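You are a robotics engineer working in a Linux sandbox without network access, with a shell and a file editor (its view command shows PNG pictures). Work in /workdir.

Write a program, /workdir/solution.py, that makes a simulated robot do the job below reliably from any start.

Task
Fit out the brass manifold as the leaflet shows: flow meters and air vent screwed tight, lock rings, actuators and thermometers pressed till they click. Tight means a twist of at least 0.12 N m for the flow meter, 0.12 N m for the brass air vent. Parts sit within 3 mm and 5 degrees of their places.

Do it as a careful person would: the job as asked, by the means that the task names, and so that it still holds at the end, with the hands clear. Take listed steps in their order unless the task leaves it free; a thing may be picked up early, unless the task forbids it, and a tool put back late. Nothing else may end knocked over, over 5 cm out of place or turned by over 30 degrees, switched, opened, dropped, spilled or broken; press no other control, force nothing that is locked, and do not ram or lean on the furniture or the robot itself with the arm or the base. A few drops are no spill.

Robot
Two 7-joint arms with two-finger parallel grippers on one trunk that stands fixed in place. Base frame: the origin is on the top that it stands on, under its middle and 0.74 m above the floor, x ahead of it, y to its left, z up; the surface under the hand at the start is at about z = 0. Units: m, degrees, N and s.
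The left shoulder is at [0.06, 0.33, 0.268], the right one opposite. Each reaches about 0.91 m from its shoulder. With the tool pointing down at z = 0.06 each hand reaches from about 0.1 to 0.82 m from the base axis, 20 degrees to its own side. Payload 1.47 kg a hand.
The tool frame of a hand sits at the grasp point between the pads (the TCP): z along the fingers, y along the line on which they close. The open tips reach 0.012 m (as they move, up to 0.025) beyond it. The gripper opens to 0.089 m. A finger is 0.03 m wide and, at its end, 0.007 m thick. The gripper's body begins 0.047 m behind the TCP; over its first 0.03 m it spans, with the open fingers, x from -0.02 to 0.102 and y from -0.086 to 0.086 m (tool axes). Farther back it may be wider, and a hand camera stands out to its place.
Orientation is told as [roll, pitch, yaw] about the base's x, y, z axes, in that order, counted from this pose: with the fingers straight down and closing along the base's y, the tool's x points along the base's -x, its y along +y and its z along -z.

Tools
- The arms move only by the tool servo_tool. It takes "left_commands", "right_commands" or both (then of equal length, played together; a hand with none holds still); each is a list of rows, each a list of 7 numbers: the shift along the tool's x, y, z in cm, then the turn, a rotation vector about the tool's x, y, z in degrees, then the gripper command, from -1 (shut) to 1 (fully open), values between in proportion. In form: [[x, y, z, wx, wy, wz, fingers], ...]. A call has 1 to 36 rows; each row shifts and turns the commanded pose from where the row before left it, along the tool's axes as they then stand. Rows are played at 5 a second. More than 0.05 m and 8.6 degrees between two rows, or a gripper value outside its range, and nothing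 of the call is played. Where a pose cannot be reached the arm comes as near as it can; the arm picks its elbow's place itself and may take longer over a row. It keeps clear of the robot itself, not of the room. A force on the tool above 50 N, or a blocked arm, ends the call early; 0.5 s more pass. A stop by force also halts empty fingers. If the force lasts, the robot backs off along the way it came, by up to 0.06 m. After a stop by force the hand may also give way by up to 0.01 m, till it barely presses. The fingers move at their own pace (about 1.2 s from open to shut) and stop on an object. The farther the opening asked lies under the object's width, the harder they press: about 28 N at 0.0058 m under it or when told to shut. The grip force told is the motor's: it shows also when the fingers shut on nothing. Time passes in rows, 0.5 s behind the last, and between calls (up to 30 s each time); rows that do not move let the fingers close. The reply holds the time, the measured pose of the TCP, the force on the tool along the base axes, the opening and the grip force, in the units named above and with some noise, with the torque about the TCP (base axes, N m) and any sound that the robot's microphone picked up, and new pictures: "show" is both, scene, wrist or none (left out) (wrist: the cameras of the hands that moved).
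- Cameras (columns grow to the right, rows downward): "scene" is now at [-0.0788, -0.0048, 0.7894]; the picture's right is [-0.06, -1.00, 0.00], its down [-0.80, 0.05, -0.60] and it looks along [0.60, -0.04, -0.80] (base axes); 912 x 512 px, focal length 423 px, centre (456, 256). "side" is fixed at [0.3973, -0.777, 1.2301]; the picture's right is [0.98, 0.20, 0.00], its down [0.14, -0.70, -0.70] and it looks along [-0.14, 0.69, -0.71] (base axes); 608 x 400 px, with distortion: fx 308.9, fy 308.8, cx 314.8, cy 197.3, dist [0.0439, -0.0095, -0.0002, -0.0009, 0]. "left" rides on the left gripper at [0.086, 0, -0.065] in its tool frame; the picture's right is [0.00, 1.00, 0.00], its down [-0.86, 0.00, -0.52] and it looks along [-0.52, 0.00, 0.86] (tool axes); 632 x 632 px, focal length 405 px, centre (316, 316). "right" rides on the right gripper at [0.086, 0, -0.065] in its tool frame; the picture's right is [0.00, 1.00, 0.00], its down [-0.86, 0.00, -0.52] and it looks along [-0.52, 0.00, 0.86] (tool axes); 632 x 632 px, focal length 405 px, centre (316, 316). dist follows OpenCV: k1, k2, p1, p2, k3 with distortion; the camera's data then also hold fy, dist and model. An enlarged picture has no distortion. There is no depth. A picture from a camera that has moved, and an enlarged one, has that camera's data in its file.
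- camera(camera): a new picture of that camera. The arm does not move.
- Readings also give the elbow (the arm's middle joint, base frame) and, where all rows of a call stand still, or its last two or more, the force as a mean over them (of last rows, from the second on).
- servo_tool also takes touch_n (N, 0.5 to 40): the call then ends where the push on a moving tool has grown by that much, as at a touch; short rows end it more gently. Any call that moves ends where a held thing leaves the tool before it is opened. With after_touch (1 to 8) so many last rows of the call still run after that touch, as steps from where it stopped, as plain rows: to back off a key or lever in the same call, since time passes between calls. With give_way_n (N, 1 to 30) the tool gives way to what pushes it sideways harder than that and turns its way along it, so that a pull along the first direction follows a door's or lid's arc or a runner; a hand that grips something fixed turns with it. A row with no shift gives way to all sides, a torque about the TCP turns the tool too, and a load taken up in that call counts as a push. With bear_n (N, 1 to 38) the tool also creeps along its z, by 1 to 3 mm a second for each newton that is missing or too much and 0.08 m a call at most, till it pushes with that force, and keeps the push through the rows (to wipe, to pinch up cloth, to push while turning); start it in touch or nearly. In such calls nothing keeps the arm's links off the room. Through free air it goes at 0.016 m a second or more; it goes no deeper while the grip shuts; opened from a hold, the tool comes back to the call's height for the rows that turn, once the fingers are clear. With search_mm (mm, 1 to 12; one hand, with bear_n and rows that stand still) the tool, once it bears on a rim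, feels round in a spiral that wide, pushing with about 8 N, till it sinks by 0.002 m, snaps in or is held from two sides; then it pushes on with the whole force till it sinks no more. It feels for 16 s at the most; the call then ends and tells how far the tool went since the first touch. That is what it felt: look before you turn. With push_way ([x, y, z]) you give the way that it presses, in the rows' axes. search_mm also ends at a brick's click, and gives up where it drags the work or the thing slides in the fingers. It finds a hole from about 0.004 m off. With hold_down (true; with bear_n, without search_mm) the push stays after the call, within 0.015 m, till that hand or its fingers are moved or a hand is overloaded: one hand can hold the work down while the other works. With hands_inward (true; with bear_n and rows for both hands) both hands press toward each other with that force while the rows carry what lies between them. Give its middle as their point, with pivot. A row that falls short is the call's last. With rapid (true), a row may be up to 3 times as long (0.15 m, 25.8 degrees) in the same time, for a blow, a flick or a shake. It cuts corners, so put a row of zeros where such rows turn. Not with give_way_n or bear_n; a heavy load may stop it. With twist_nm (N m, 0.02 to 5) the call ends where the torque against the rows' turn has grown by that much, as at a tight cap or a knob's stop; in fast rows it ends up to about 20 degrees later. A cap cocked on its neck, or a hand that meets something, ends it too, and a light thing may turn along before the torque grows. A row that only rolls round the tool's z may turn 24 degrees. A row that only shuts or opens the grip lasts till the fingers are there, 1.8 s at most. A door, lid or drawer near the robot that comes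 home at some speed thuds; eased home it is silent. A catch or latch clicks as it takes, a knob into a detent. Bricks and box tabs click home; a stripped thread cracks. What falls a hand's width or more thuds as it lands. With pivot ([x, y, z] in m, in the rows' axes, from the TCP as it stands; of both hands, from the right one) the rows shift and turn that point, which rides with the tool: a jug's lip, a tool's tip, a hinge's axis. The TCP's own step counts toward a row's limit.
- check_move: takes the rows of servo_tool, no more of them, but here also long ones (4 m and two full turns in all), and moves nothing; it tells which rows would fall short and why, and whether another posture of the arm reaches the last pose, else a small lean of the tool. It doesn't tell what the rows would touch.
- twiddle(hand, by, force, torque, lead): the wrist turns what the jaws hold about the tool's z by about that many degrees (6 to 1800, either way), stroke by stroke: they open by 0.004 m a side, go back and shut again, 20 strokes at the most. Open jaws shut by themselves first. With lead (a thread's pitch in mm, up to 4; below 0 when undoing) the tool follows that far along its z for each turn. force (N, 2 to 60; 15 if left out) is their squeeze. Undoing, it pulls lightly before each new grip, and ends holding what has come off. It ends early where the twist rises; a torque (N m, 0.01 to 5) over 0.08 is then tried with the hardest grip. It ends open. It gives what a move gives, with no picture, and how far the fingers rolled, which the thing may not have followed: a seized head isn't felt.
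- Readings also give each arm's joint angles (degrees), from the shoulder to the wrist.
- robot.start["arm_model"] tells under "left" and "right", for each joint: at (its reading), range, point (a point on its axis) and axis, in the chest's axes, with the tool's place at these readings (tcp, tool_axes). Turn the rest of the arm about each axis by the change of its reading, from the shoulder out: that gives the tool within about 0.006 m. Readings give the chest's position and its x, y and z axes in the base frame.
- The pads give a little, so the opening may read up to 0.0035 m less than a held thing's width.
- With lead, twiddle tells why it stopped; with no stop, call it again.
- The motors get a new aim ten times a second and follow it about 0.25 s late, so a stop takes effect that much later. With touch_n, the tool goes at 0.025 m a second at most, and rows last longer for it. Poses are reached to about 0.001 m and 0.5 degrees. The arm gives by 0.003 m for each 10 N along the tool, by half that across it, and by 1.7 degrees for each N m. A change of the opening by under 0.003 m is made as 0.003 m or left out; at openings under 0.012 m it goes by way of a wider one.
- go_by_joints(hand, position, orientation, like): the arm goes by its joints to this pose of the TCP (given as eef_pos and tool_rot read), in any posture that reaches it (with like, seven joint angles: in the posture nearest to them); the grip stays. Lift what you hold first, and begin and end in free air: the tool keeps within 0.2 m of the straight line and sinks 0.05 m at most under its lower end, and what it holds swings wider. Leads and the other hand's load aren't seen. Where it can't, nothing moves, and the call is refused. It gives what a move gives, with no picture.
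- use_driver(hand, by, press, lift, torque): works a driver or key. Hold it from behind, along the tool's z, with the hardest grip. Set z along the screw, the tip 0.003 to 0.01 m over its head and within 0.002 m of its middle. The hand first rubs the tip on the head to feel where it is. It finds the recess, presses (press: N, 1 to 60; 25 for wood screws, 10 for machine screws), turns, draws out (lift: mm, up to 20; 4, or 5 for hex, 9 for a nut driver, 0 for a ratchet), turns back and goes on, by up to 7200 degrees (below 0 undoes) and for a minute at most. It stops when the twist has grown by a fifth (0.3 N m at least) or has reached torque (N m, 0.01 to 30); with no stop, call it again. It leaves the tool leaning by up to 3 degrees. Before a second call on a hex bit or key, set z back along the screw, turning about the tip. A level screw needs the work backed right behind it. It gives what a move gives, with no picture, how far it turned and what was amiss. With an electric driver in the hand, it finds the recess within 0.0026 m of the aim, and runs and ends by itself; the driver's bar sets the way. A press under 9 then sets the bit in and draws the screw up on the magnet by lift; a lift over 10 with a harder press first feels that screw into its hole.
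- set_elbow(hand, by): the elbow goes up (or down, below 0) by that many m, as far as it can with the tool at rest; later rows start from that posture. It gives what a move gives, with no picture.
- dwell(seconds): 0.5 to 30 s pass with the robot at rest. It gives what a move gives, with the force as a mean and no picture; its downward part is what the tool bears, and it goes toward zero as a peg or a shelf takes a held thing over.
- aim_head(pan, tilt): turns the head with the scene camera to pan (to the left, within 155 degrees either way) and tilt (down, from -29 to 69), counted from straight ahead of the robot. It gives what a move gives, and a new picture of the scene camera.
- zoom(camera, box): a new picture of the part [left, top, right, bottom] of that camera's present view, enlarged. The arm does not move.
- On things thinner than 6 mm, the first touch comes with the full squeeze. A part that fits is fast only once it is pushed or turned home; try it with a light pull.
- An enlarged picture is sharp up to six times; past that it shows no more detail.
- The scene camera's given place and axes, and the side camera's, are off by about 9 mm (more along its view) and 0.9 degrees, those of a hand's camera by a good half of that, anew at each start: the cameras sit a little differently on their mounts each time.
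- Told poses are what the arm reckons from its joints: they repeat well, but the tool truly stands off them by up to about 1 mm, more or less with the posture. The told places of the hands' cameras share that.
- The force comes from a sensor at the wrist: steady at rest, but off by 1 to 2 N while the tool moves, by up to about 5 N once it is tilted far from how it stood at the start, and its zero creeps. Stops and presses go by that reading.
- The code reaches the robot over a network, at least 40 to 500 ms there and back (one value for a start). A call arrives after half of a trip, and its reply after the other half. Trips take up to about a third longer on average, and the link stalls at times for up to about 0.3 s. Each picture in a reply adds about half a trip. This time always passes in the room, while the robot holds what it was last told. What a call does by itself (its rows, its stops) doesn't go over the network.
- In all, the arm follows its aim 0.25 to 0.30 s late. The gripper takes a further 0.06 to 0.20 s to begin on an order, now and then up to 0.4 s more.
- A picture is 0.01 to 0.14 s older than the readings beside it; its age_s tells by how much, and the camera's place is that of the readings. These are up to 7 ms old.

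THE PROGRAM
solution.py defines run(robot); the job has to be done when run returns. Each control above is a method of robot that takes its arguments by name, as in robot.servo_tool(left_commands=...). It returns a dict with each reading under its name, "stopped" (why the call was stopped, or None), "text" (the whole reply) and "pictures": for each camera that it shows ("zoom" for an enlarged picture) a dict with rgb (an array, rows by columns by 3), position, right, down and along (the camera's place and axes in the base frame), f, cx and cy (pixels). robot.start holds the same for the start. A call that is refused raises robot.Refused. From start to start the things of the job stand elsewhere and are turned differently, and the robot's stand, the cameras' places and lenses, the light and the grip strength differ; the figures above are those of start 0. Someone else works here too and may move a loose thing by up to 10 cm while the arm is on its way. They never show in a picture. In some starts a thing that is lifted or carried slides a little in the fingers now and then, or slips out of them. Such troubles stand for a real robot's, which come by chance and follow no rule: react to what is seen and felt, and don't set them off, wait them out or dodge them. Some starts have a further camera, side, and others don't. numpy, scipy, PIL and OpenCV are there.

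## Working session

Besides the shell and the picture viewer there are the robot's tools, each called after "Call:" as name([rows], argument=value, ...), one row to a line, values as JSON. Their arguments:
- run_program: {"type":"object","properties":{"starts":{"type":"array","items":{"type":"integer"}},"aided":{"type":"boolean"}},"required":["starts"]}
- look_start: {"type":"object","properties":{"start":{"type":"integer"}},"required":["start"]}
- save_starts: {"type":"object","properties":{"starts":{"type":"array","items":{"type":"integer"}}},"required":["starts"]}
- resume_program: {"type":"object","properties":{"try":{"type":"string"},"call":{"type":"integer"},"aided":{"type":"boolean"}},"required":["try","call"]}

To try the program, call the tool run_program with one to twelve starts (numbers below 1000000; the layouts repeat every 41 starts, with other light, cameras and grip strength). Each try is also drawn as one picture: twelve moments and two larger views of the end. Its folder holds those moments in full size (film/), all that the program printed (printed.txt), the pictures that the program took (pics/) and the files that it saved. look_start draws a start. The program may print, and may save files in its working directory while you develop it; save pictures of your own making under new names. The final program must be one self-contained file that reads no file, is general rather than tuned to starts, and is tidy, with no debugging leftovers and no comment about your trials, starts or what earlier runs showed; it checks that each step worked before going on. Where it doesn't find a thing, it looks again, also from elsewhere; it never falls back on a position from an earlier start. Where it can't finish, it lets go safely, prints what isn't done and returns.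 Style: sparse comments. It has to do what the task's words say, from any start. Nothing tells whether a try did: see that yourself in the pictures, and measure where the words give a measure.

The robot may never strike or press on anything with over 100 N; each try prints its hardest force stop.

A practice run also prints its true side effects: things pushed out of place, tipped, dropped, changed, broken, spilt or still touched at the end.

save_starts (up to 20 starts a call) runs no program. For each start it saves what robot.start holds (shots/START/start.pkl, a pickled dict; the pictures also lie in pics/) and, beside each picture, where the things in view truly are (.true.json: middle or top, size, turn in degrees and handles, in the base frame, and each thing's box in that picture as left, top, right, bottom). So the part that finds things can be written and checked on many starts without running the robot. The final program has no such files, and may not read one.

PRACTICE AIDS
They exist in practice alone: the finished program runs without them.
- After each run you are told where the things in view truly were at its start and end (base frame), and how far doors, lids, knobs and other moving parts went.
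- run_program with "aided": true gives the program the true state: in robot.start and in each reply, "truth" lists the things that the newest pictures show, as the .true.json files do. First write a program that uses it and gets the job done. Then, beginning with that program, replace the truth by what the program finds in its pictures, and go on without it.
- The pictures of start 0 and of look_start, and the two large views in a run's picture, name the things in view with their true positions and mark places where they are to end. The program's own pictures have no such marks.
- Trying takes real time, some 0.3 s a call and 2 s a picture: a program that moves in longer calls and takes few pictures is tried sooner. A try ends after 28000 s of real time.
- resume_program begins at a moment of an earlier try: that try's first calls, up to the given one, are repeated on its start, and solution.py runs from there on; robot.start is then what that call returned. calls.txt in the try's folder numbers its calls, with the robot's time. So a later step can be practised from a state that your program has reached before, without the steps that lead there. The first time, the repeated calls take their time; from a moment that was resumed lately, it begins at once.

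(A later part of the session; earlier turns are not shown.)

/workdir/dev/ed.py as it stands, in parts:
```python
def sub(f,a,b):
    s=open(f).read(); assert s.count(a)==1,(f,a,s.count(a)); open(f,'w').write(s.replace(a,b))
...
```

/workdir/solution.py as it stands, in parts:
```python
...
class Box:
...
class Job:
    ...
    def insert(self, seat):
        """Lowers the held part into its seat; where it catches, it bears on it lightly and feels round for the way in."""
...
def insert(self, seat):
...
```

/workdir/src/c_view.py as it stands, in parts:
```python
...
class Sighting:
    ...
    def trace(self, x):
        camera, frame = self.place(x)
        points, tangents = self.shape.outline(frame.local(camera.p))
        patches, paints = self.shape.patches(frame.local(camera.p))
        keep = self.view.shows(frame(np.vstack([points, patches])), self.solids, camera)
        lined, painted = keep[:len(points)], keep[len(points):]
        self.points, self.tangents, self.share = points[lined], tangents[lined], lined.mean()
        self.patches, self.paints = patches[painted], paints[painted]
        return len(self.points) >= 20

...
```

```bash
cd /workdir && cat src_v7/e_arm.py
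```

```text
# ---------------------------------------------------------------- the arms

OPEN = 0.089


def reach_of_tips(width):
    """How far the finger tips stand beyond the TCP at this opening."""
    return 0.055 * np.sqrt(1 - (0.645 - (OPEN - width) / 0.11) ** 2) - 0.030


def finger_boxes(width, pad=0):
    """Pads, their backs, knuckles and links in the tool's axes, grown by pad mm."""
    inner, tip = 500 * width, 1000 * reach_of_tips(width)
    sizes = ((15.5, 7.2, 0, 45), (9, 14.5, 8, 45), (13, 22, 44, 52), (13, 32, 52, 62), (13, 36, 62, 80),
             (7, min(50, 87 - inner), 62, 100))
    return [Box((-x - pad, x + pad), (side * (inner - pad / 2), side * (inner + y + pad)), (tip - z1, tip - z0 + pad))
            for x, y, z0, z1 in sizes for side in (-1, 1)]


HOUSING = [Box((-21, 28), (-49, 49), (-85, -47)), Box((-27, 32), (-49, 49), (-115, -85)), Box((-37, 37), (-53, 53), (-170, -115)),
           Box((-57, -27), (-17, 17), (-122, -85))]
CAMERA_MOUNT = [Box((32, 72), (-8, 8), (-130, -90)), Box((72, 109), (-16, 16), (-102, -63))]
HAND_BODY = np.vstack([box.shell(0.009) for box in HOUSING + CAMERA_MOUNT])


@functools.lru_cache(64)
def hand_points(width):
    return np.vstack([box.shell(0.006) for box in finger_boxes(width)] + [HAND_BODY])


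class Grasp(Frame):
    """The tool in a part's axes, and the part's width between the pads."""

    def __init__(self, frame, width):
        super().__init__(frame.p, frame.R)
        self.width = width


def grasp_at(height, width, lean, depth, side=0.0, roll=0):
    """The tool leans camera up by so many degrees, its tips so deep past that height of the part's axis."""
    R = turn([np.radians(roll), 0, 0]) @ DOWNWARD @ turn([0, np.radians(lean), 0])
    return Grasp(Frame(height * UP + R @ [side, 0, depth - reach_of_tips(width)], R), width)


def tools_at(frame, grasp):
    """The poses of the tool with this grasp of a part at this frame, from above or from the side."""
    level = bearing(np.cross(UP, frame.axis) @ frame.R) - bearing(grasp.R[:, int(abs(grasp.R[2, 1]) < 0.7)])
    tools = [frame * Frame(R=turn(UP * (level + spin))) * grasp for spin in np.radians(np.arange(0, 360, 10))]
    return [tool for tool in tools if tool.axis[2] < 0.1]


def pad_corners(width):
    return np.array([[x, y * (width / 2 + 0.007), reach_of_tips(width)] for x in (-0.0155, 0.0155) for y in (-1, 1)])


def clears_floor(frame, grasp):
    corners = pad_corners(grasp.width)
    if frame.tilt < 10:
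        return (frame * grasp)(corners)[:, 2].min() > floor_under(frame.p) + 0.0012
    return any(gap(tool(corners), FLOORS).min() > 0.0018 for tool in tools_at(frame, grasp))


def grasps(kind, frame):
    """Ways to hold a part for its seat that keep the hand off the floor: a few for each lean, the plainest first."""
    band, reach, corners = np.outer(np.arange(*kind.band, 0.0005), UP), reach_of_tips(kind.width), pad_corners(kind.width)
    found = []
    for lean in np.arange(-14, 15) * 11.25:
        options = []
        for depth, side in itertools.product((6, 3, 0, -3), range(-12, 13, 3)):
            grasp = grasp_at(kind.pinch, kind.width, lean, depth / 1000, side / 1000)
            x, _, z = grasp.local(band).T
            contact = 0.5 * np.sum((np.abs(x) < 0.014) & (z < reach - 0.0015) & (z > -0.01))
            if contact >= 4 and (abs(lean) > 80 or grasp(corners)[:, 2].min() > (0.007 if kind.screwed else 0.0015)):
                options.append((abs(lean) / 12 + (lean < 0) + (6 - depth) / 4 + abs(side) / 5 + max(0, 7 - contact) / 2, grasp))
        options.sort(key=lambda option: option[0])
        found += itertools.islice(((cost, grasp) for cost, grasp in options if clears_floor(frame, grasp)), 3)
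    return [grasp for _, grasp in sorted(found, key=lambda option: option[0])]


def pinches(kind, frame):
    """Any ways to lift a part, end to end or across its axis, the steepest first."""
    shape, reach, sides = kind.shape, reach_of_tips(OPEN), (0, -0.008, 0.008, -0.012, 0.012)
    found = [grasp_at(shape.middle[2], shape.height, 0, 0.002, side, roll) for side in sides for roll in (-90, 90)]
    for height, lean, side in itertools.product(np.arange(0.002, shape.height, 0.006), range(-165, 181, 15), sides[:3]):
        x, y, z = grasp_at(height, OPEN, lean, 0.001, side).local(shape.hull).T
        half = np.abs(y[(np.abs(x) < 0.017) & (z < reach + 0.001)]).max(initial=0)
        borne = (np.abs(x) < 0.013) & (np.abs(z - reach + 0.015) < 0.0145) & (np.abs(y) > half - 0.0002)
        if borne.sum() >= 4 and z.min() > reach - 0.05:
            found.append(grasp_at(height, 2 * half, lean, 0.001, side))
    slants = [min((tool.axis[2] for tool in tools_at(frame, grasp)), default=1) for grasp in found]
    costs = [slant + 5 * abs(grasp.local(shape.middle)[0]) for slant, grasp in zip(slants, found)]
    return [found[i] for i in np.argsort(costs) if slants[i] < -0.5]


class Chain:
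    """An arm's kinematics in the base frame."""

    def __init__(self, start, hand):
        model = start['arm_model'][hand]
        chest = Frame(start['chest position'], np.array(start['chest axes']).T)
        self.zero, self.limits = np.radians(model['at']), np.radians(model['range'])
        self.points, self.axes = chest(model['point']), unit(np.array(model['axis']) @ chest.R.T)
        self.tool = chest * Frame(model['tcp'], Rotation.from_matrix(np.array(model['tool_axes']).T).as_matrix())
        self.shoulder = self.points[1]

    def forward(self, q):
        frame, points, axes = Frame(), [], []
        for point, axis, angle in zip(self.points, self.axes, q - self.zero):
            points.append(frame(point))
            axes.append(frame.R @ axis)
            R = turn(axis * angle)
            frame = frame * Frame(point - R @ point, R)
        return frame * self.tool, np.array(points), np.array(axes)

    def spans(self, goal):
        """A quick test whether the wrist is near enough to the shoulder."""
        x, y, z = goal.local(self.shoulder)
        return np.hypot(z + 0.247, np.hypot(x, y) - 0.076) < 0.642

    def solve(self, goal):
        """Joint angles with the elbow straight above the arm and room to every limit, or None."""
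        q = np.radians([0, 15, 0, 110, 0, 55, 0])
        tool, _, axes = self.forward(q)
        q[0] = wrap(bearing(goal.p - self.shoulder) - bearing(tool.p - self.shoulder)) * axes[0, 2]
        tool, _, axes = self.forward(q)
        q[6] = wrap(bearing(goal.R[:, 1]) - bearing(tool.R[:, 1])) * axes[6, 2]
        low = np.maximum(self.limits[:, 0] + 0.1, np.radians([-180, -90, -1, 42, -130, -95, -155]))
        high = np.minimum(self.limits[:, 1] - 0.1, np.radians([180, 120, 1, 180, 130, 180, 155]))
        for _ in range(30):
            tool, points, axes = self.forward(q)
            miss = np.r_[goal.p - tool.p, 0.2 * turn_of(goal.R @ tool.R.T)]
            if np.linalg.norm(miss) < 3e-4:
                return q if abs(q[5]) > 0.2 else None
            J = np.vstack([np.cross(axes, tool.p - points).T, 0.2 * axes.T]) * [1, 1, 0, 1, 1, 1, 1]
            step = J.T @ np.linalg.solve(J @ J.T + 1e-4 * np.eye(6), miss)
            q = np.clip(q + step * min(1, 0.4 / np.abs(step).max()), low, high)
        return None

    def links(self, q):
        """Points along the middle of the arm, from halfway up the upper arm to the hand."""
        tool, points, _ = self.forward(q)
        bends = [(points[1] + points[2]) / 2, points[2], points[3], points[5], points[6], tool([0, 0, -0.15])]
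        return np.vstack([np.linspace(a, b, 8) for a, b in zip(bends, bends[1:])])


class Arm:
    """One arm with its hand and camera. Frames are in the kit's axes, as this arm finds them."""

    def __init__(self, robot, hand, world, readings):
        self.robot, self.hand, self.world, self.readings = robot, hand, world, readings
        self.chain = Chain(robot.start, hand)
        self.kit, self.calibrated, self.parked = Frame(), False, False
        picture = robot.start['pictures'][hand]
        axes = Rotation.from_matrix(np.array([picture['right'], picture['down'], picture['along']]).T)
        self.eye = self.told.inverse() * Frame(picture['position'], axes.as_matrix())
        self.opening = OPEN
        self.part = self.hold = self.span = self.taken_at = None
        self.unloaded, self.clicked = np.zeros(3), False

    def read(self, name):
        return np.array(self.readings[f'{self.hand}_{name}'], float)

    @property
    def told(self):
        return Frame(self.read('eef_pos'), Rotation.from_euler('xyz', self.read('tool_rot'), degrees=True).as_matrix() @ DOWNWARD)

    @property
    def tool(self):
        return self.kit.inverse() * self.told

    @property
    def force(self):
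        return self.read('wrist_force') @ self.kit.R

    @property
    def width(self):
        return float(self.read('grip_width'))

    @property
    def carried(self):
        return self.tool * self.hold

    @property
    def grasp(self):
        return Grasp(self.hold.inverse(), self.span)

    @property
    def shoulder(self):
        return self.kit.local(self.chain.shoulder)

    def call(self, control, **arguments):
        try:
            reply = getattr(self.robot, control)(**arguments)
        except self.robot.Refused as refusal:
            raise Setback(f'{control} was refused: {refusal}')
        self.readings.update(reply)
        self.clicked |= any(sound in str(reply.get('heard')) for sound in ('snap', 'click'))
        if self.part and (self.width < self.span / 2 or 'left the tool' in (reply['stopped'] or '')):
            part = self.part
            part.frame, part.state, self.part = self.carried, 'lost', None
            raise Setback(f'the {part.kind.name} slipped out of the fingers')
        return reply

    def play(self, rows, **options):
        """Plays rows of shift (m) and turn (radians) in the tool's axes."""
        fingers = 2 * self.opening / OPEN - 1
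        rows = [[float(v) for v in (*row[:3] * 100, *np.degrees(row[3:]), fingers)] for row in rows]
        for first in range(0, len(rows), 36):
            reply = self.call('servo_tool', **{f'{self.hand}_commands': rows[first:first + 36], 'show': 'none', **options})
            if reply['stopped']:
                break
        return reply

    def rows(self, goals, step):
        rows, last = [], self.tool
        for goal in goals:
            shift, swing = goal.p - last.p, turn_of(last.R.T @ goal.R)
            n = int(max(np.linalg.norm(shift) / step, np.degrees(np.linalg.norm(swing)) / 8)) + 1
            rows += [np.r_[shift @ last.R @ turn(swing * i / n), swing] / n for i in range(n)]
            last = goal
        return rows

    def move(self, *goals, step=0.035, **options):
        reply = self.play(self.rows(goals, step), **options)
        if reply['stopped']:
            raise Setback(f"the {self.hand} arm was stopped: {reply['stopped']}")
        return reply

    def miss(self, goal):
        return np.linalg.norm(goal.p - self.tool.p) + 0.05 * np.linalg.norm(turn_of(goal.R @ self.tool.R.T))

    def settle(self, goal, within=0.0006):
        for _ in range(3):
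            if self.miss(goal) > within:
                self.move(goal, touch_n=10)
        if self.miss(goal) > 0.003:
            raise Setback(f'the {self.hand} arm falls short')

    def feel(self, goal, newtons, step=0.005):
        """Moves towards the goal; true if something was touched on the way."""
        return bool(self.play(self.rows([goal], step), touch_n=newtons)['stopped'])

    def descend(self, goal):
        if self.feel(goal, 6):
            raise Setback(f'the {self.hand} hand met something on its way down')

    def tare(self):
        self.unloaded, self.clicked = self.force, False

    def bear(self, newtons, travel):
        """Bears down in steps, giving way sideways, up to a click, that force or that much travel; then eases off."""
        lowest = self.tool.p[2] - travel
        for _ in range(24):
            push = self.force - self.unloaded
            if self.clicked or self.tool.p[2] < lowest or push[2] > newtons - 1.5:
                break
            shift = np.r_[np.clip(push[:2] * 0.00025, -0.001, 0.001), -0.00042 * min(newtons - push[2], 7)]
            self.play([np.r_[shift @ self.tool.R / 3, 0, 0, 0]] * 3, touch_n=12)
        self.ease_off()

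    def ease_off(self):
        for _ in range(6):
            push = self.force - self.unloaded
            if np.linalg.norm(push) > 2.5:
                self.play([np.r_[push * [0.00025, 0.00025, 0.00038] @ self.tool.R / 2, 0, 0, 0]] * 2)

    def feel_for_hole(self):
        self.play([STILL] * 2, bear_n=9, search_mm=4, push_way=(-UP @ self.tool.R).tolist())
        self.ease_off()

    def grip(self, opening):
        if opening != self.opening:
            self.opening = opening
            self.play([STILL])

    def let_go(self, state, opening):
        part, self.part = self.part, None
        part.frame, part.state = self.carried, state
        self.grip(opening)

    def look(self):
        picture = self.play([STILL], show='wrist')['pictures'][self.hand]
        hand = [(box, self.eye.inverse()) for box in finger_boxes(self.width, 1)]
        if self.part:
            hand.append((self.part.kind.shape, self.eye.inverse() * self.hold))
        view = View(picture, self.tool * self.eye, hand)
        self.world.balance(view)
        return view

    def correct(self, view, x):
        """Takes over a nudge of the camera that the manifold's picture asks for."""
        nudge = Frame().nudged(x, 0.1 * UP)
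        self.kit, view.camera = self.kit * nudge.inverse(), nudge * view.camera

    def look_at_manifold(self):
        view = self.look()
        x = self.world.align(view)
        if x is not None:
            self.correct(view, x)
        return view

    def joints_for(self, tool):
        q = self.chain.solve(self.kit * tool)
        if q is not None:
            links = self.kit.local(self.chain.links(q))
            if gap(links, self.world.solids() + [(LeafletZone, Frame())], 0.07).min() > 0.055:
                return q
        return None

    def load(self):
        points = hand_points(self.width)
        return np.vstack([points, self.hold(self.part.kind.shape.hull)]) if self.part else points

    def above(self, tool, points=None):
        """The tool raised till everything that it carries clears everything on the board."""
        lowest = tool(self.load() if points is None else points)[:, 2].min()
        return tool.shifted(UP * max(0, self.world.ceiling() + 0.015 - lowest))

    def rise(self):
        goal = self.above(self.tool)
        if goal.p[2] > self.tool.p[2] + 0.003:
            self.move(self.tool.shifted(UP * min(0.015, goal.p[2] - self.tool.p[2])), step=0.008)
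            self.move(goal, step=0.025)

    def travel(self, goal):
        """Over the top of everything to a goal in free air, turning the way that the joints allow."""
        self.parked = False
        self.rise()
        start, q0, q1 = self.tool, np.radians(self.read('joint angles')), self.chain.solve(self.kit * goal)
        if q1 is None:
            raise Setback(f'the {self.hand} arm does not reach')
        points, path = self.load(), []
        n = int(max(np.linalg.norm(goal.p - start.p) / 0.034, np.degrees(np.abs(q1 - q0).max()) / 9)) + 1
        for share in np.arange(1, n) / n:
            R = self.kit.R.T @ self.chain.forward(q0 + share * (q1 - q0))[0].R
            tool = self.above(Frame(start.p + share * (goal.p - start.p), R), points)
            while self.calibrated and LeafletZone.distance(tool(points)).min() < 0.005:
                tool = tool.shifted(0.01 * UP)
            path.append(tool)
        self.move(*path, goal, step=0.03 if self.part else 0.045)
        if self.miss(goal) > 0.006 or abs(self.read('joint angles')[2]) > 60:
            self.repose(goal)

    def repose(self, goal):
        """Takes the elbow-up posture by the joints, well above the work."""
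        toward = unit((self.shoulder - goal.p) * [1, 1, 0]) * max(0, np.linalg.norm((self.shoulder - goal.p)[:2]) - 0.55)
        high = goal.shifted(toward + UP * max(0, 0.36 - goal.p[2]))
        q = self.chain.solve(self.kit * high)
        if q is None:
            raise Setback(f'the {self.hand} arm does not reach')
        self.move(Frame(high.p, self.tool.R))
        self.by_joints(self.kit * high, q)
        self.move(goal)

    def by_joints(self, told, q):
        angles = Rotation.from_matrix(told.R @ DOWNWARD).as_euler('xyz', degrees=True)
        self.call('go_by_joints', hand=self.hand, position=told.p.tolist(), orientation=angles.tolist(),
                  like=np.degrees(q).tolist())

    def outward(self, point, swing=0, lean=0):
        """The tool at a point, its camera swung so many degrees from straight away from the shoulder."""
        heading = bearing(np.array(point) - self.shoulder) + np.radians(180 + swing)
        return Frame(point, turn(UP * heading) @ DOWNWARD @ turn([0, np.radians(lean), 0]))

    def resting_place(self):
        return self.outward(self.kit.local([0.42, self.chain.shoulder[1] * 1.15, 0.38]))

    def unfold(self):
        goal = self.resting_place()
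        self.move(self.tool.shifted(UP * max(0, goal.p[2] - self.tool.p[2])), Frame(goal.p, self.tool.R))
        self.by_joints(self.kit * goal, self.chain.solve(self.kit * goal))
        self.parked = True

    def park(self):
        if not self.parked:
            self.travel(self.resting_place())
            self.parked = True

    def stance(self, frame, grasp, opening, part=None):
        """The best tool pose for this grasp of a part at this frame, with room for the fingers open and shut, or None."""
        points, shut = hand_points(round(opening, 3)), hand_points(round(grasp.width, 3))
        carried = np.vstack([points, grasp.inverse().p])
        leaflet = Frame([min(0, frame.p[0] + 0.11), 0, 0])
        solids = self.world.solids(part) + [(LeafletZone, leaflet)]
        tools = [tool for tool in tools_at(frame, grasp) if gap(tool(pad_corners(opening)), solids, 0.002).min() > 0.0012]
        swings = [wrap(bearing(np.cross(tool.R[:, 1], -UP)) - bearing(tool.p - self.shoulder)) / 1.6 for tool in tools]
        best, least = None, np.inf
        for cost, tool in sorted(((s * s + 4 * abs(t.R[2, 1]), t) for s, t in zip(swings, tools)), key=lambda option: option[0]):
            raised = self.above(tool, carried)
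            if cost > least or not self.chain.spans(self.kit * raised):
                continue
            layers = ((points, 0), (shut, 0.001), (points[::3], 0.015), (points[1::3], 0.04))
            swept = np.vstack([tool(layer) + lift * UP for layer, lift in layers])
            gaps = np.array([gap(swept, [solid], 0.009).min() for solid in solids])
            cost += np.sum((1 - gaps / 0.009) ** 2) * 4
            if gaps.min() > 0.0012 and cost < least and all(self.joints_for(t) is not None for t in (tool, raised)):
                best, least = tool, cost
        return best
```

```bash
cd /workdir && cat src_v7/f_job.py
```

```text
# ---------------------------------------------------------------- the job

SIDES = ((0, 25), (70, 10), (-70, 10))
Take = collections.namedtuple('Take', 'arm grasp opening tool')


class Job:
    def __init__(self, robot):
        self.world, readings = World(), dict(robot.start)
        self.arms = [Arm(robot, hand, self.world, readings) for hand in HANDS]

    @property
    def holder(self):
        return next((arm for arm in self.arms if arm.part), None)

    def nearest(self, *points):
        return sorted(self.arms, key=lambda arm: max(np.linalg.norm((p - arm.shoulder)[:2]) for p in points))

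    def use(self, arm):
        for other in self.arms:
            if other is not arm:
                other.park()
        if not arm.calibrated:
            self.calibrate(arm)
        return arm

    # ------------------------------------------------------------ looking

    def find_kit(self):
        for arm in self.arms:
            arm.kit, arm.calibrated = Frame(), False
        spots = [(x, y, side) for x, y in ((0.5, 0.17), (0.66, 0.2), (0.5, 0.4), (0.38, 0.1)) for side in (-1, 1)]
        for x, y, side in spots:
            arm, other = self.arms[::side]
            other.park()
            arm.travel(arm.outward([x, side * y, 0.37], lean=30))
            view = arm.look()
            for guess in list(self.world.guesses(view)):
                view.camera = guess.inverse() * arm.told * arm.eye
                x = self.world.align(view, wide=True)
                if x is not None:
                    arm.kit = guess
                    arm.correct(view, x)
                    arm.kit = other.kit = Frame(arm.kit.p * [1, 1, 0], turn(UP * bearing(arm.kit.R[:, 0])))
                    return
        raise Setback('the manifold is not in sight')

    def vantage(self, arm, target, height, swing=0, lean=0):
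        """A pose within reach from which the camera has the target well in view."""
        tool = arm.outward(target * [1, 1, 0] + height * UP, swing, lean)
        ray = (tool * arm.eye).R @ unit(np.array([0, -0.2, 1]))
        camera = (tool * arm.eye).p
        tool = tool.shifted((target - camera - ray * (target[2] - camera[2]) / ray[2]) * [1, 1, 0])
        for back in np.arange(0, 0.16, 0.02):
            goal = arm.above(tool.shifted(back * unit((arm.shoulder - tool.p) * [1, 1, 0])))
            if arm.joints_for(goal) is not None and LeafletZone.distance(goal(arm.load())).min() > 0.01:
                return goal
        return None

    def calibrate(self, arm):
        """Finds the kit's frame and the camera's place on the hand from several sides of the manifold."""
        arm.grip(OPEN)
        shots = []
        for swing, lean, height in ((0, 30, 0.24), (95, 0, 0.21), (0, 0, 0.2), (-95, 0, 0.21), (50, 15, 0.2), (-50, 15, 0.2)):
            goal = self.vantage(arm, np.array([0, -0.02, 0.1]), height, swing, lean)
            if goal is not None and len(shots) < 4:
                arm.travel(goal)
                view = arm.look()
                x = self.world.align(view, wide=True)
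                if x is not None:
                    shots.append((view, arm.tool, x))
        if len(shots) < 3:
            raise Setback(f'the {arm.hand} camera does not make out the manifold')

        def camera(x, i):
            tool = Frame().nudged(x[:6], 0.1 * UP) * shots[i][1]
            return (tool * arm.eye.nudged(x[6:12])).nudged(x[12 + 6 * i:18 + 6 * i], 0.1 * UP)

        sightings = [self.world.manifold(shot[0], lambda x, i=i: camera(x, i)) for i, shot in enumerate(shots)]
        sigma = np.r_[spread((30, 30, 1.5), (0.1, 0.1, 5)), spread(5, 0.6), np.tile(spread(0.4, 0.06), len(shots))]
        x = refine(sightings, np.r_[np.zeros(12), np.ravel([shot[2] for shot in shots])], sigma, (3, 3, 2, 2))
        arm.kit = arm.kit * Frame().nudged(x[:6], 0.1 * UP).inverse()
        arm.eye, arm.calibrated = arm.eye.nudged(x[6:12]), True

    def view_of(self, target, swing=0, lean=25):
        """A picture of the target from whichever arm gets there, or None."""
        for arm in self.nearest(target):
            goal = self.vantage(arm, target, 0.2, swing, lean)
            if goal is not None:
                self.use(arm).grip(OPEN)
                arm.travel(goal)
                return arm.look_at_manifold() if np.linalg.norm(target[:2]) < 0.15 else arm.look()
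        return None

    def find(self, kind, seat):
        """Looks for missing parts of the kind: where they were last, then all over the board and from other sides."""
        spots = [part.frame.p for part in self.world.of('lost', kind)]
        spots += sorted(np.array([[0, -0.26, 0], [0, 0.26, 0], [0, 0, 0]]),
                        key=lambda spot: np.linalg.norm(spot - spots[0]) if spots else 0)
        for (side, passes), spot in itertools.product(zip(SIDES + ((0, 0),), (2, 2, 2, 3)), spots):
            view = self.world.missing(kind) and self.view_of(np.r_[spot[:2], 0.04], *side)
            if view:
                for part in self.world.of('lost', kind):
                    if not self.world.of('seated') and self.world.in_seat(view, part, seat, FOUND):
                        part.state = 'seated'
                self.world.update(view, [kind], passes)

    def check_hold(self, arm, view):
        """Measures how the held part sits in the fingers."""
        tool, hold = arm.tool, arm.hold
        pinch, sigma = UP * (reach_of_tips(arm.span) - 0.006), spread((1.5, 0.4, 1.5), (0.3, 1.5, 0.3))
        view.hand = view.hand[:-1]
        sighting = Sighting(view, arm.part.kind.shape, lambda x: (tool * arm.eye, tool * hold.nudged(x, pinch)), [])
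        near = refine([sighting], sighting.scan(STILL, offsets(1.5, 0.5, 1.5, ry=2, step=0.5), 2)[0], sigma)
        far = sighting.scan(STILL, offsets(8, 0, 10, ry=16, turn_step=2), 3)[0]
        far = refine([sighting], sighting.scan(far, offsets(2, 0.5, 2, ry=3, step=0.5), 2)[0], 3 * sigma)
        near_score, far_score = sighting.score(near)[0], sighting.score(far)[0]
        if max(near_score, far_score) > 0.25:
            arm.hold = hold.nudged(far if far_score > near_score + 0.06 else near, pinch)

    def check_seat(self, arm, part, seat):
        """Measures the part in its seat, from where the hand is or else from other sides."""
        views = itertools.chain([arm.look_at_manifold()], (self.view_of(seat.p, *side) for side in SIDES))
        if not any(view and self.world.in_seat(view, part, seat) for view in views):
            part.state = 'lost'
            raise Setback(f'the {part.kind.name} is not in its seat')

    def inspect(self, arm, part, seat):
        """Makes sure by eye that the part is home."""
        kind = part.kind
        arm.rise()
        self.check_seat(arm, part, seat)
        if part.frame.p[2] > kind.home + 0.0025 or part.frame.tilt > 5:
            raise Setback(f'the {kind.name} is not home')
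        part.frame, part.state = Frame(np.r_[seat.p[:2], kind.home]), 'fast'

    # ------------------------------------------------------------ planning

    def takes(self, part, seat, ways=grasps):
        """Each way to take the part, the plainest first."""
        for grasp, arm in itertools.product(ways(part.kind, part.frame), self.nearest(part.middle, seat.p)):
            for opening in grasp.width + np.array([0.014, 0.008] if ways is grasps else [0.01, 0.005]):
                tool = arm.stance(part.frame, grasp, opening, part)
                if tool:
                    yield Take(arm, grasp, opening, tool)
                    break

    def take_for(self, part, goal, takes):
        """The first of the takes with which the part can be brought to the goal, or None."""
        return next((take for take in takes if take.arm.stance(goal, take.grasp, take.grasp.width + 0.006, part)), None)

    def rests(self, part):
        """Frames just over the board from which the part can be let go, the more upright ones first."""
        spots = list(itertools.islice(self.world.clear_spots(part), 6))
        others = [solid for solid in self.world.solids(part) if solid[0] not in (TABLE, BOARD)]
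        frames = (frame for rise in part.kind.lies for spot in spots for frame in resting(part.kind, spot, rise, 45))
        return (frame.shifted(0.0022 * UP) for frame in frames if gap(frame(part.kind.shape.hull), others).min() > 0.003)

    def plan_relay(self, part, seat):
        """A take and a rest from which the part can go straight to its seat or, failing that, is any better off."""
        takes, frame = list(self.takes(part, seat))[::2], part.frame
        cramped, second_best = not takes, None
        takes += itertools.islice(self.takes(part, seat, pinches), 8)
        for rest in self.rests(part):
            take = rest.tilt < frame.tilt + 70 and self.take_for(part, rest, takes)
            if take:
                part.frame = rest
                direct = self.take_for(part, seat, self.takes(part, seat))
                part.frame = frame
                if direct:
                    return take, rest
                if not second_best and (cramped or rest.tilt < frame.tilt - 20):
                    second_best = take, rest
        return second_best

    # ------------------------------------------------------------ handling

    def hover(self, arm, tool, opening):
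        self.use(arm).rise()
        arm.grip(opening)
        if arm.miss(arm.above(tool)) > 0.005:
            arm.travel(arm.above(tool))

    def aim_at(self, arm, part, tool):
        """Looks again; gives the tool pose moved along with the part."""
        middle, axis = part.middle, part.frame.axis
        self.world.update(arm.look())
        if part.state != 'loose' or np.linalg.norm(part.middle - middle) > 0.005 or angle_between(axis, part.frame.axis) > 8:
            raise Setback(f'the {part.kind.name} is no longer where it was')
        return tool.nudged(np.r_[part.middle - middle, UP * turn_of(swing_onto(axis, part.frame.axis))], middle)

    def pick(self, part, arm, grasp, opening, tool):
        self.hover(arm, tool, opening)
        tool = self.aim_at(arm, part, tool)
        headroom = part.frame(part.kind.shape.hull)[:, 2].max() + 0.01 - tool(arm.load())[:, 2].min()
        for lift in (headroom, 0):
            arm.descend(tool.shifted(lift * UP))
            tool = self.aim_at(arm, part, tool)
        arm.settle(tool)
        arm.grip(0)
        if abs(arm.width - grasp.width) > 0.0035:
            part.state = 'lost'
            arm.grip(min(OPEN, max(opening, arm.width + 0.01)))
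            raise Setback(f'the fingers did not close on the {part.kind.name} as they should')
        hold, way_out = arm.tool.inverse() * part.frame, self.world.way_out(part)
        centring = -arm.tool.local(tool.p) * [0, 1, 0]
        arm.hold, arm.span, arm.taken_at = hold.shifted(centring), grasp.width, arm.tool
        arm.part, part.state = part, 'held'
        if way_out.any():
            arm.feel(arm.tool.shifted(way_out + 0.004 * UP), 8)
        arm.rise()

    def bring(self, goal, standoff):
        """Carries the held part to so far over the goal; gives the tool pose at which it is at the goal."""
        arm = self.holder
        tool = arm.stance(goal, arm.grasp, arm.span + 0.006)
        if tool is None:
            raise Setback(f'the {arm.part.kind.name} can not be brought to its place in this grip')

        def pose():
            R = swing_onto((tool * arm.hold).axis, goal.axis) @ tool.R
            return Frame(goal.p - R @ arm.hold.p, R)

        arm.travel(arm.above(pose()))
        self.check_hold(arm, arm.look_at_manifold())
        arm.descend(pose().shifted(UP * standoff))
        arm.settle(pose().shifted(UP * standoff))
        arm.tare()
        return pose()

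    def set_down(self, rest=None):
        """Leaves a held part at the given rest, at any free one or else where it was taken."""
        arm = self.holder
        if not arm:
            return
        width = arm.span + 0.006
        rest = rest or next((rest for rest in self.rests(arm.part) if arm.stance(rest, arm.grasp, width)), None)
        if rest:
            tool = self.bring(rest, 0.003)
        else:
            tool = arm.taken_at
            arm.travel(arm.above(tool))
        arm.feel(tool.shifted(-0.007 * UP), 3, step=0.002)
        arm.let_go('loose', width + 0.004)
        arm.rise()

    def fetch(self, kind, seat):
        """Takes up a part of the kind, fallen ones first; one that lies too awkwardly is laid anew instead."""
        parts = sorted(self.world.of('loose', kind), key=lambda part: (part.frame.tilt < 10, part.frame.p[0]))
        for part in parts:
            take = self.take_for(part, seat, self.takes(part, seat))
            if take:
                return self.pick(part, *take)
        for part in parts:
            relay = self.plan_relay(part, seat)
            if relay:
                self.pick(part, *relay[0])
                self.set_down(relay[1])
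                raise Setback(f'the {kind.name} had to be laid anew')
        raise DeadEnd(f'no {kind.name} is to be found that a hand can take')

    def insert(self, seat):
        """Lowers the held part into its seat; where it catches, it bears on it lightly and feels round for the way in."""
        arm, kind = self.holder, self.holder.part.kind

        def sinks(tool):
            if arm.carried.p[2] > kind.rest + 0.0016:
                arm.feel(Frame(np.r_[arm.tool.p[:2], tool.p[2] - 0.003], tool.R), 4, step=0.002)
            return arm.carried.p[2] < kind.rest + 0.0016

        for _ in range(2):
            tool = self.bring(seat, kind.entry - kind.rest + 0.004)
            if sinks(tool):
                return
            for coax in (lambda: arm.bear(9, 0.002), arm.feel_for_hole, lambda: arm.bear(12, 0.002)):
                coax()
                if sinks(tool):
                    return
        raise Setback(f'the {kind.name} did not enter its seat')

    def approach(self, part, seat, grasps, opening):
        """Brings open fingers to a seated part, in the first of the grasps that a hand can make."""
        for grasp, arm in itertools.product(grasps, self.nearest(seat.p)):
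            tool = arm.stance(seat, grasp, opening, part)
            if tool:
                self.hover(arm, tool, opening)
                self.check_seat(arm, part, seat)
                self.hover(arm, tool, opening)
                tool = tool.shifted(UP * (part.frame.p[2] - seat.p[2]))
                arm.descend(tool)
                arm.settle(tool)
                return arm
        raise Setback(f'no hand reaches the {part.kind.name} in its seat')

    def screw(self, part, seat):
        """Turns the part tight, in a new grip from straight above unless it is held so already."""
        kind, arm = part.kind, self.holder
        plain = grasp_at(kind.pinch, kind.width, 0, 0.006)
        in_line = (arm and arm.tool.tilt > 178 and np.linalg.norm(arm.hold.p[:2]) < 0.002
                   and abs(arm.hold.p[2] - plain.p[2]) < 0.004)
        if arm:
            arm.let_go('seated', arm.opening if in_line else kind.width + 0.01)
        if not in_line:
            arm = self.approach(part, seat, [plain], kind.width + 0.012)
        for degrees in (1440, 540):
            reply = arm.call('twiddle', hand=arm.hand, by=degrees, force=20, torque=0.2, lead=2.0)
            arm.opening = arm.width
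            if reply['stopped']:
                break
        if 'twist' not in (reply['stopped'] or ''):
            part.state = 'lost'
            raise Setback(f'the {kind.name} did not come tight')
        return arm

    def press(self, part, seat):
        """Pushes the part home in the grip or, if it slides in the fingers first, with their tips."""
        kind, arm = part.kind, self.holder
        if arm:
            arm.bear(38, arm.carried.p[2] - kind.home + 0.0015)
            arm.let_go('seated', kind.width + 0.008)
            if arm.clicked:
                return arm
        opening, height = kind.crown
        tips = [grasp_at(height + 0.004, opening, lean, 0, 0.014 * (lean > 0)) for lean in (0, 12, 24, 34, 45)]
        arm = self.approach(part, seat, tips, opening + 0.008)
        arm.grip(opening)
        arm.tare()
        if not arm.feel(arm.tool.shifted(UP * (kind.home - kind.rest - 0.007)), 4, step=0.002):
            part.state = 'lost'
            raise Setback(f'the finger tips missed the {kind.name}')
        arm.bear(42, kind.rest - kind.home + 0.003)
        arm.grip(opening + 0.008)
        return arm

    # ------------------------------------------------------------ the leaflet's steps

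    def prepare(self):
        for arm in self.arms:
            if not arm.parked:
                arm.unfold()
        self.find_kit()
        for y in (0.26, -0.26):
            view = self.view_of(np.array([0, y, 0.03]))
            if view:
                self.world.update(view, KINDS)

    def fit(self, kind, seat):
        """One step, taken up wherever an earlier go at it ended."""
        self.set_down()
        if not self.world.of('seated'):
            self.find(kind, seat)
        if not self.world.of('seated'):
            self.fetch(kind, seat)
            self.insert(seat)
        part = (self.world.of('held') + self.world.of('seated'))[0]
        self.inspect((self.screw if kind.screwed else self.press)(part, seat), part, seat)

    def persist(self, action, *arguments, goes=12):
        while goes > 0:
            try:
                action(*arguments)
                return True
            except Setback as setback:
                print(f'Setback: {setback}.')
                goes -= 6 if isinstance(setback, DeadEnd) else 1
            for arm in self.arms:
                with contextlib.suppress(Setback):
                    arm.rise()
        return False

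    def run(self):
        undone = list(LEAFLET)
        try:
            going = self.persist(self.prepare, goes=3)
            while going and undone:
                kind, x, y = undone[0]
                going = self.persist(self.fit, kind, at(x, y, 1000 * kind.rest))
                if going:
                    undone.pop(0)
        finally:
            for action in [self.set_down] + [arm.park for arm in self.arms]:
                self.persist(action, goes=3)
            for kind, x, y in undone:
                print(f"Not done: the {kind.name} on the {'FLOW' if x == FLOW else 'RETURN'} bar, {y} mm from the middle loop.")
        if not undone:
            print('The manifold is fitted out.')


def run(robot):
    Job(robot).run()
```

```bash
cd /workdir && python3 - <<'E'
import sys; sys.path.insert(0,'dev')
from ed import sub
sub('src/c_view.py', "points[lined], tangents[lined], lined.mean()", "points[lined], tangents[lined], lined.sum() / max(1, len(lined))")
sub('src/e_arm.py', """HOUSING = [Box((-21, 28), (-49, 49), (-85, -47)), Box((-27, 32), (-49, 49), (-115, -85)), Box((-37, 37), (-53, 53), (-170, -115)),
           Box((-57, -27), (-17, 17), (-122, -85))]""", """HOUSING = [Box((-21, 28), (-49, 49), (-85, -47)), Box((-27, 32), (-49, 49), (-115, -85)),
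           Box((-37, 37), (-53, 53), (-170, -115)), Box((-57, -27), (-17, 17), (-122, -85))]""")
E
dev/build.sh && awk 'length>130{print FILENAME": "FNR": "length}' solution.py; cp solution.py dev/final_candidate3.py; cp -r src src_v8; OMP_NUM_THREADS=1 timeout 500 python3 dev/p1.py 2>&1 | tail -30; python3 -m pyflakes solution.py 2>&1 | head
```

```text
1519 solution.py
   actuator left lean 0 depth 6 side -0 0.014 swing 2 -40 0.2s (0, 'left')
   actuator left lean 0 depth 6 side -0 0.014 swing 0 -44 0.2s (0, 'left')
   red thermometer left lean 0 depth 6 side -0 0.014 swing 1 4 0.2s (0, 'left')
   blue thermometer left lean 11 depth 3 side 0 0.014 swing -28 -2 0.7s (0, 'right')
[0.67 0.   0.  ]
   flow meter right lean 0 depth 6 side -0 0.014 swing -20 -4 0.2s ['left', 'right']
   flow meter right lean 0 depth 6 side -0 0.014 swing 1 9 0.2s ['left', 'right']
   flow meter right lean 11 depth 6 side 0 0.014 swing -18 3 0.4s ['left', 'right']
   lock ring right lean 0 depth 6 side -0 0.014 swing -3 -4 0.6s (0, 'left')
   lock ring right lean 0 depth 6 side -0 0.014 swing -2 9 0.6s (0, 'left')
   lock ring right lean 0 depth 6 side -3 0.014 swing -2 3 1.5s (0, 'left')
   air vent right lean 11 depth 6 side 0 0.014 swing -1 1 0.3s ['left']
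   actuator left lean 23 depth 6 side -0 0.014 swing 21 -10 0.6s (24, 'left')
   actuator left lean 23 depth 6 side -0 0.014 swing 10 -44 0.6s (24, 'left')
   actuator left lean 11 depth 6 side 0 0.014 swing -1 -47 0.4s (24, 'left')
   red thermometer left lean 11 depth 3 side 0 0.014 swing 1 -1 0.7s (0, 'right')
   blue thermometer left lean 34 depth 3 side 9 0.014 swing -29 4 2.4s (12, 'right')
[0.474 0.262 0.   ]
   flow meter left lean 0 depth 6 side -0 0.014 swing 9 -3 0.2s ['left', 'right']
   flow meter left lean 0 depth 6 side -0 0.014 swing 4 1 0.2s ['left', 'right']
   flow meter left lean 0 depth 6 side -0 0.014 swing -0 4 0.2s ['left', 'right']
   lock ring left lean 0 depth 6 side -0 0.014 swing 3 -3 0.6s (0, 'left')
   lock ring left lean 11 depth 3 side -0 0.014 swing -2 1 0.7s (0, 'left')
   lock ring left lean 11 depth 3 side -0 0.014 swing 3 4 0.7s (0, 'left')
   air vent left lean 0 depth 6 side -0 0.014 swing 5 -0 0.1s ['left']
   actuator left lean 11 depth 6 side 0 0.014 swing -117 3 2.9s (0, 'left')
   actuator left lean 0 depth 6 side -0 0.014 swing 5 -21 0.2s (0, 'left')
   actuator left lean 0 depth 6 side -0 0.014 swing -1 -26 0.2s (0, 'left')
   red thermometer left lean 0 depth 6 side -0 0.014 swing 5 -3 0.2s (0, 'left')
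   blue thermometer left lean 0 depth 6 side -0 0.014 swing 6 -3 0.2s (0, 'left')
python3.13: No module named pyflakes
```

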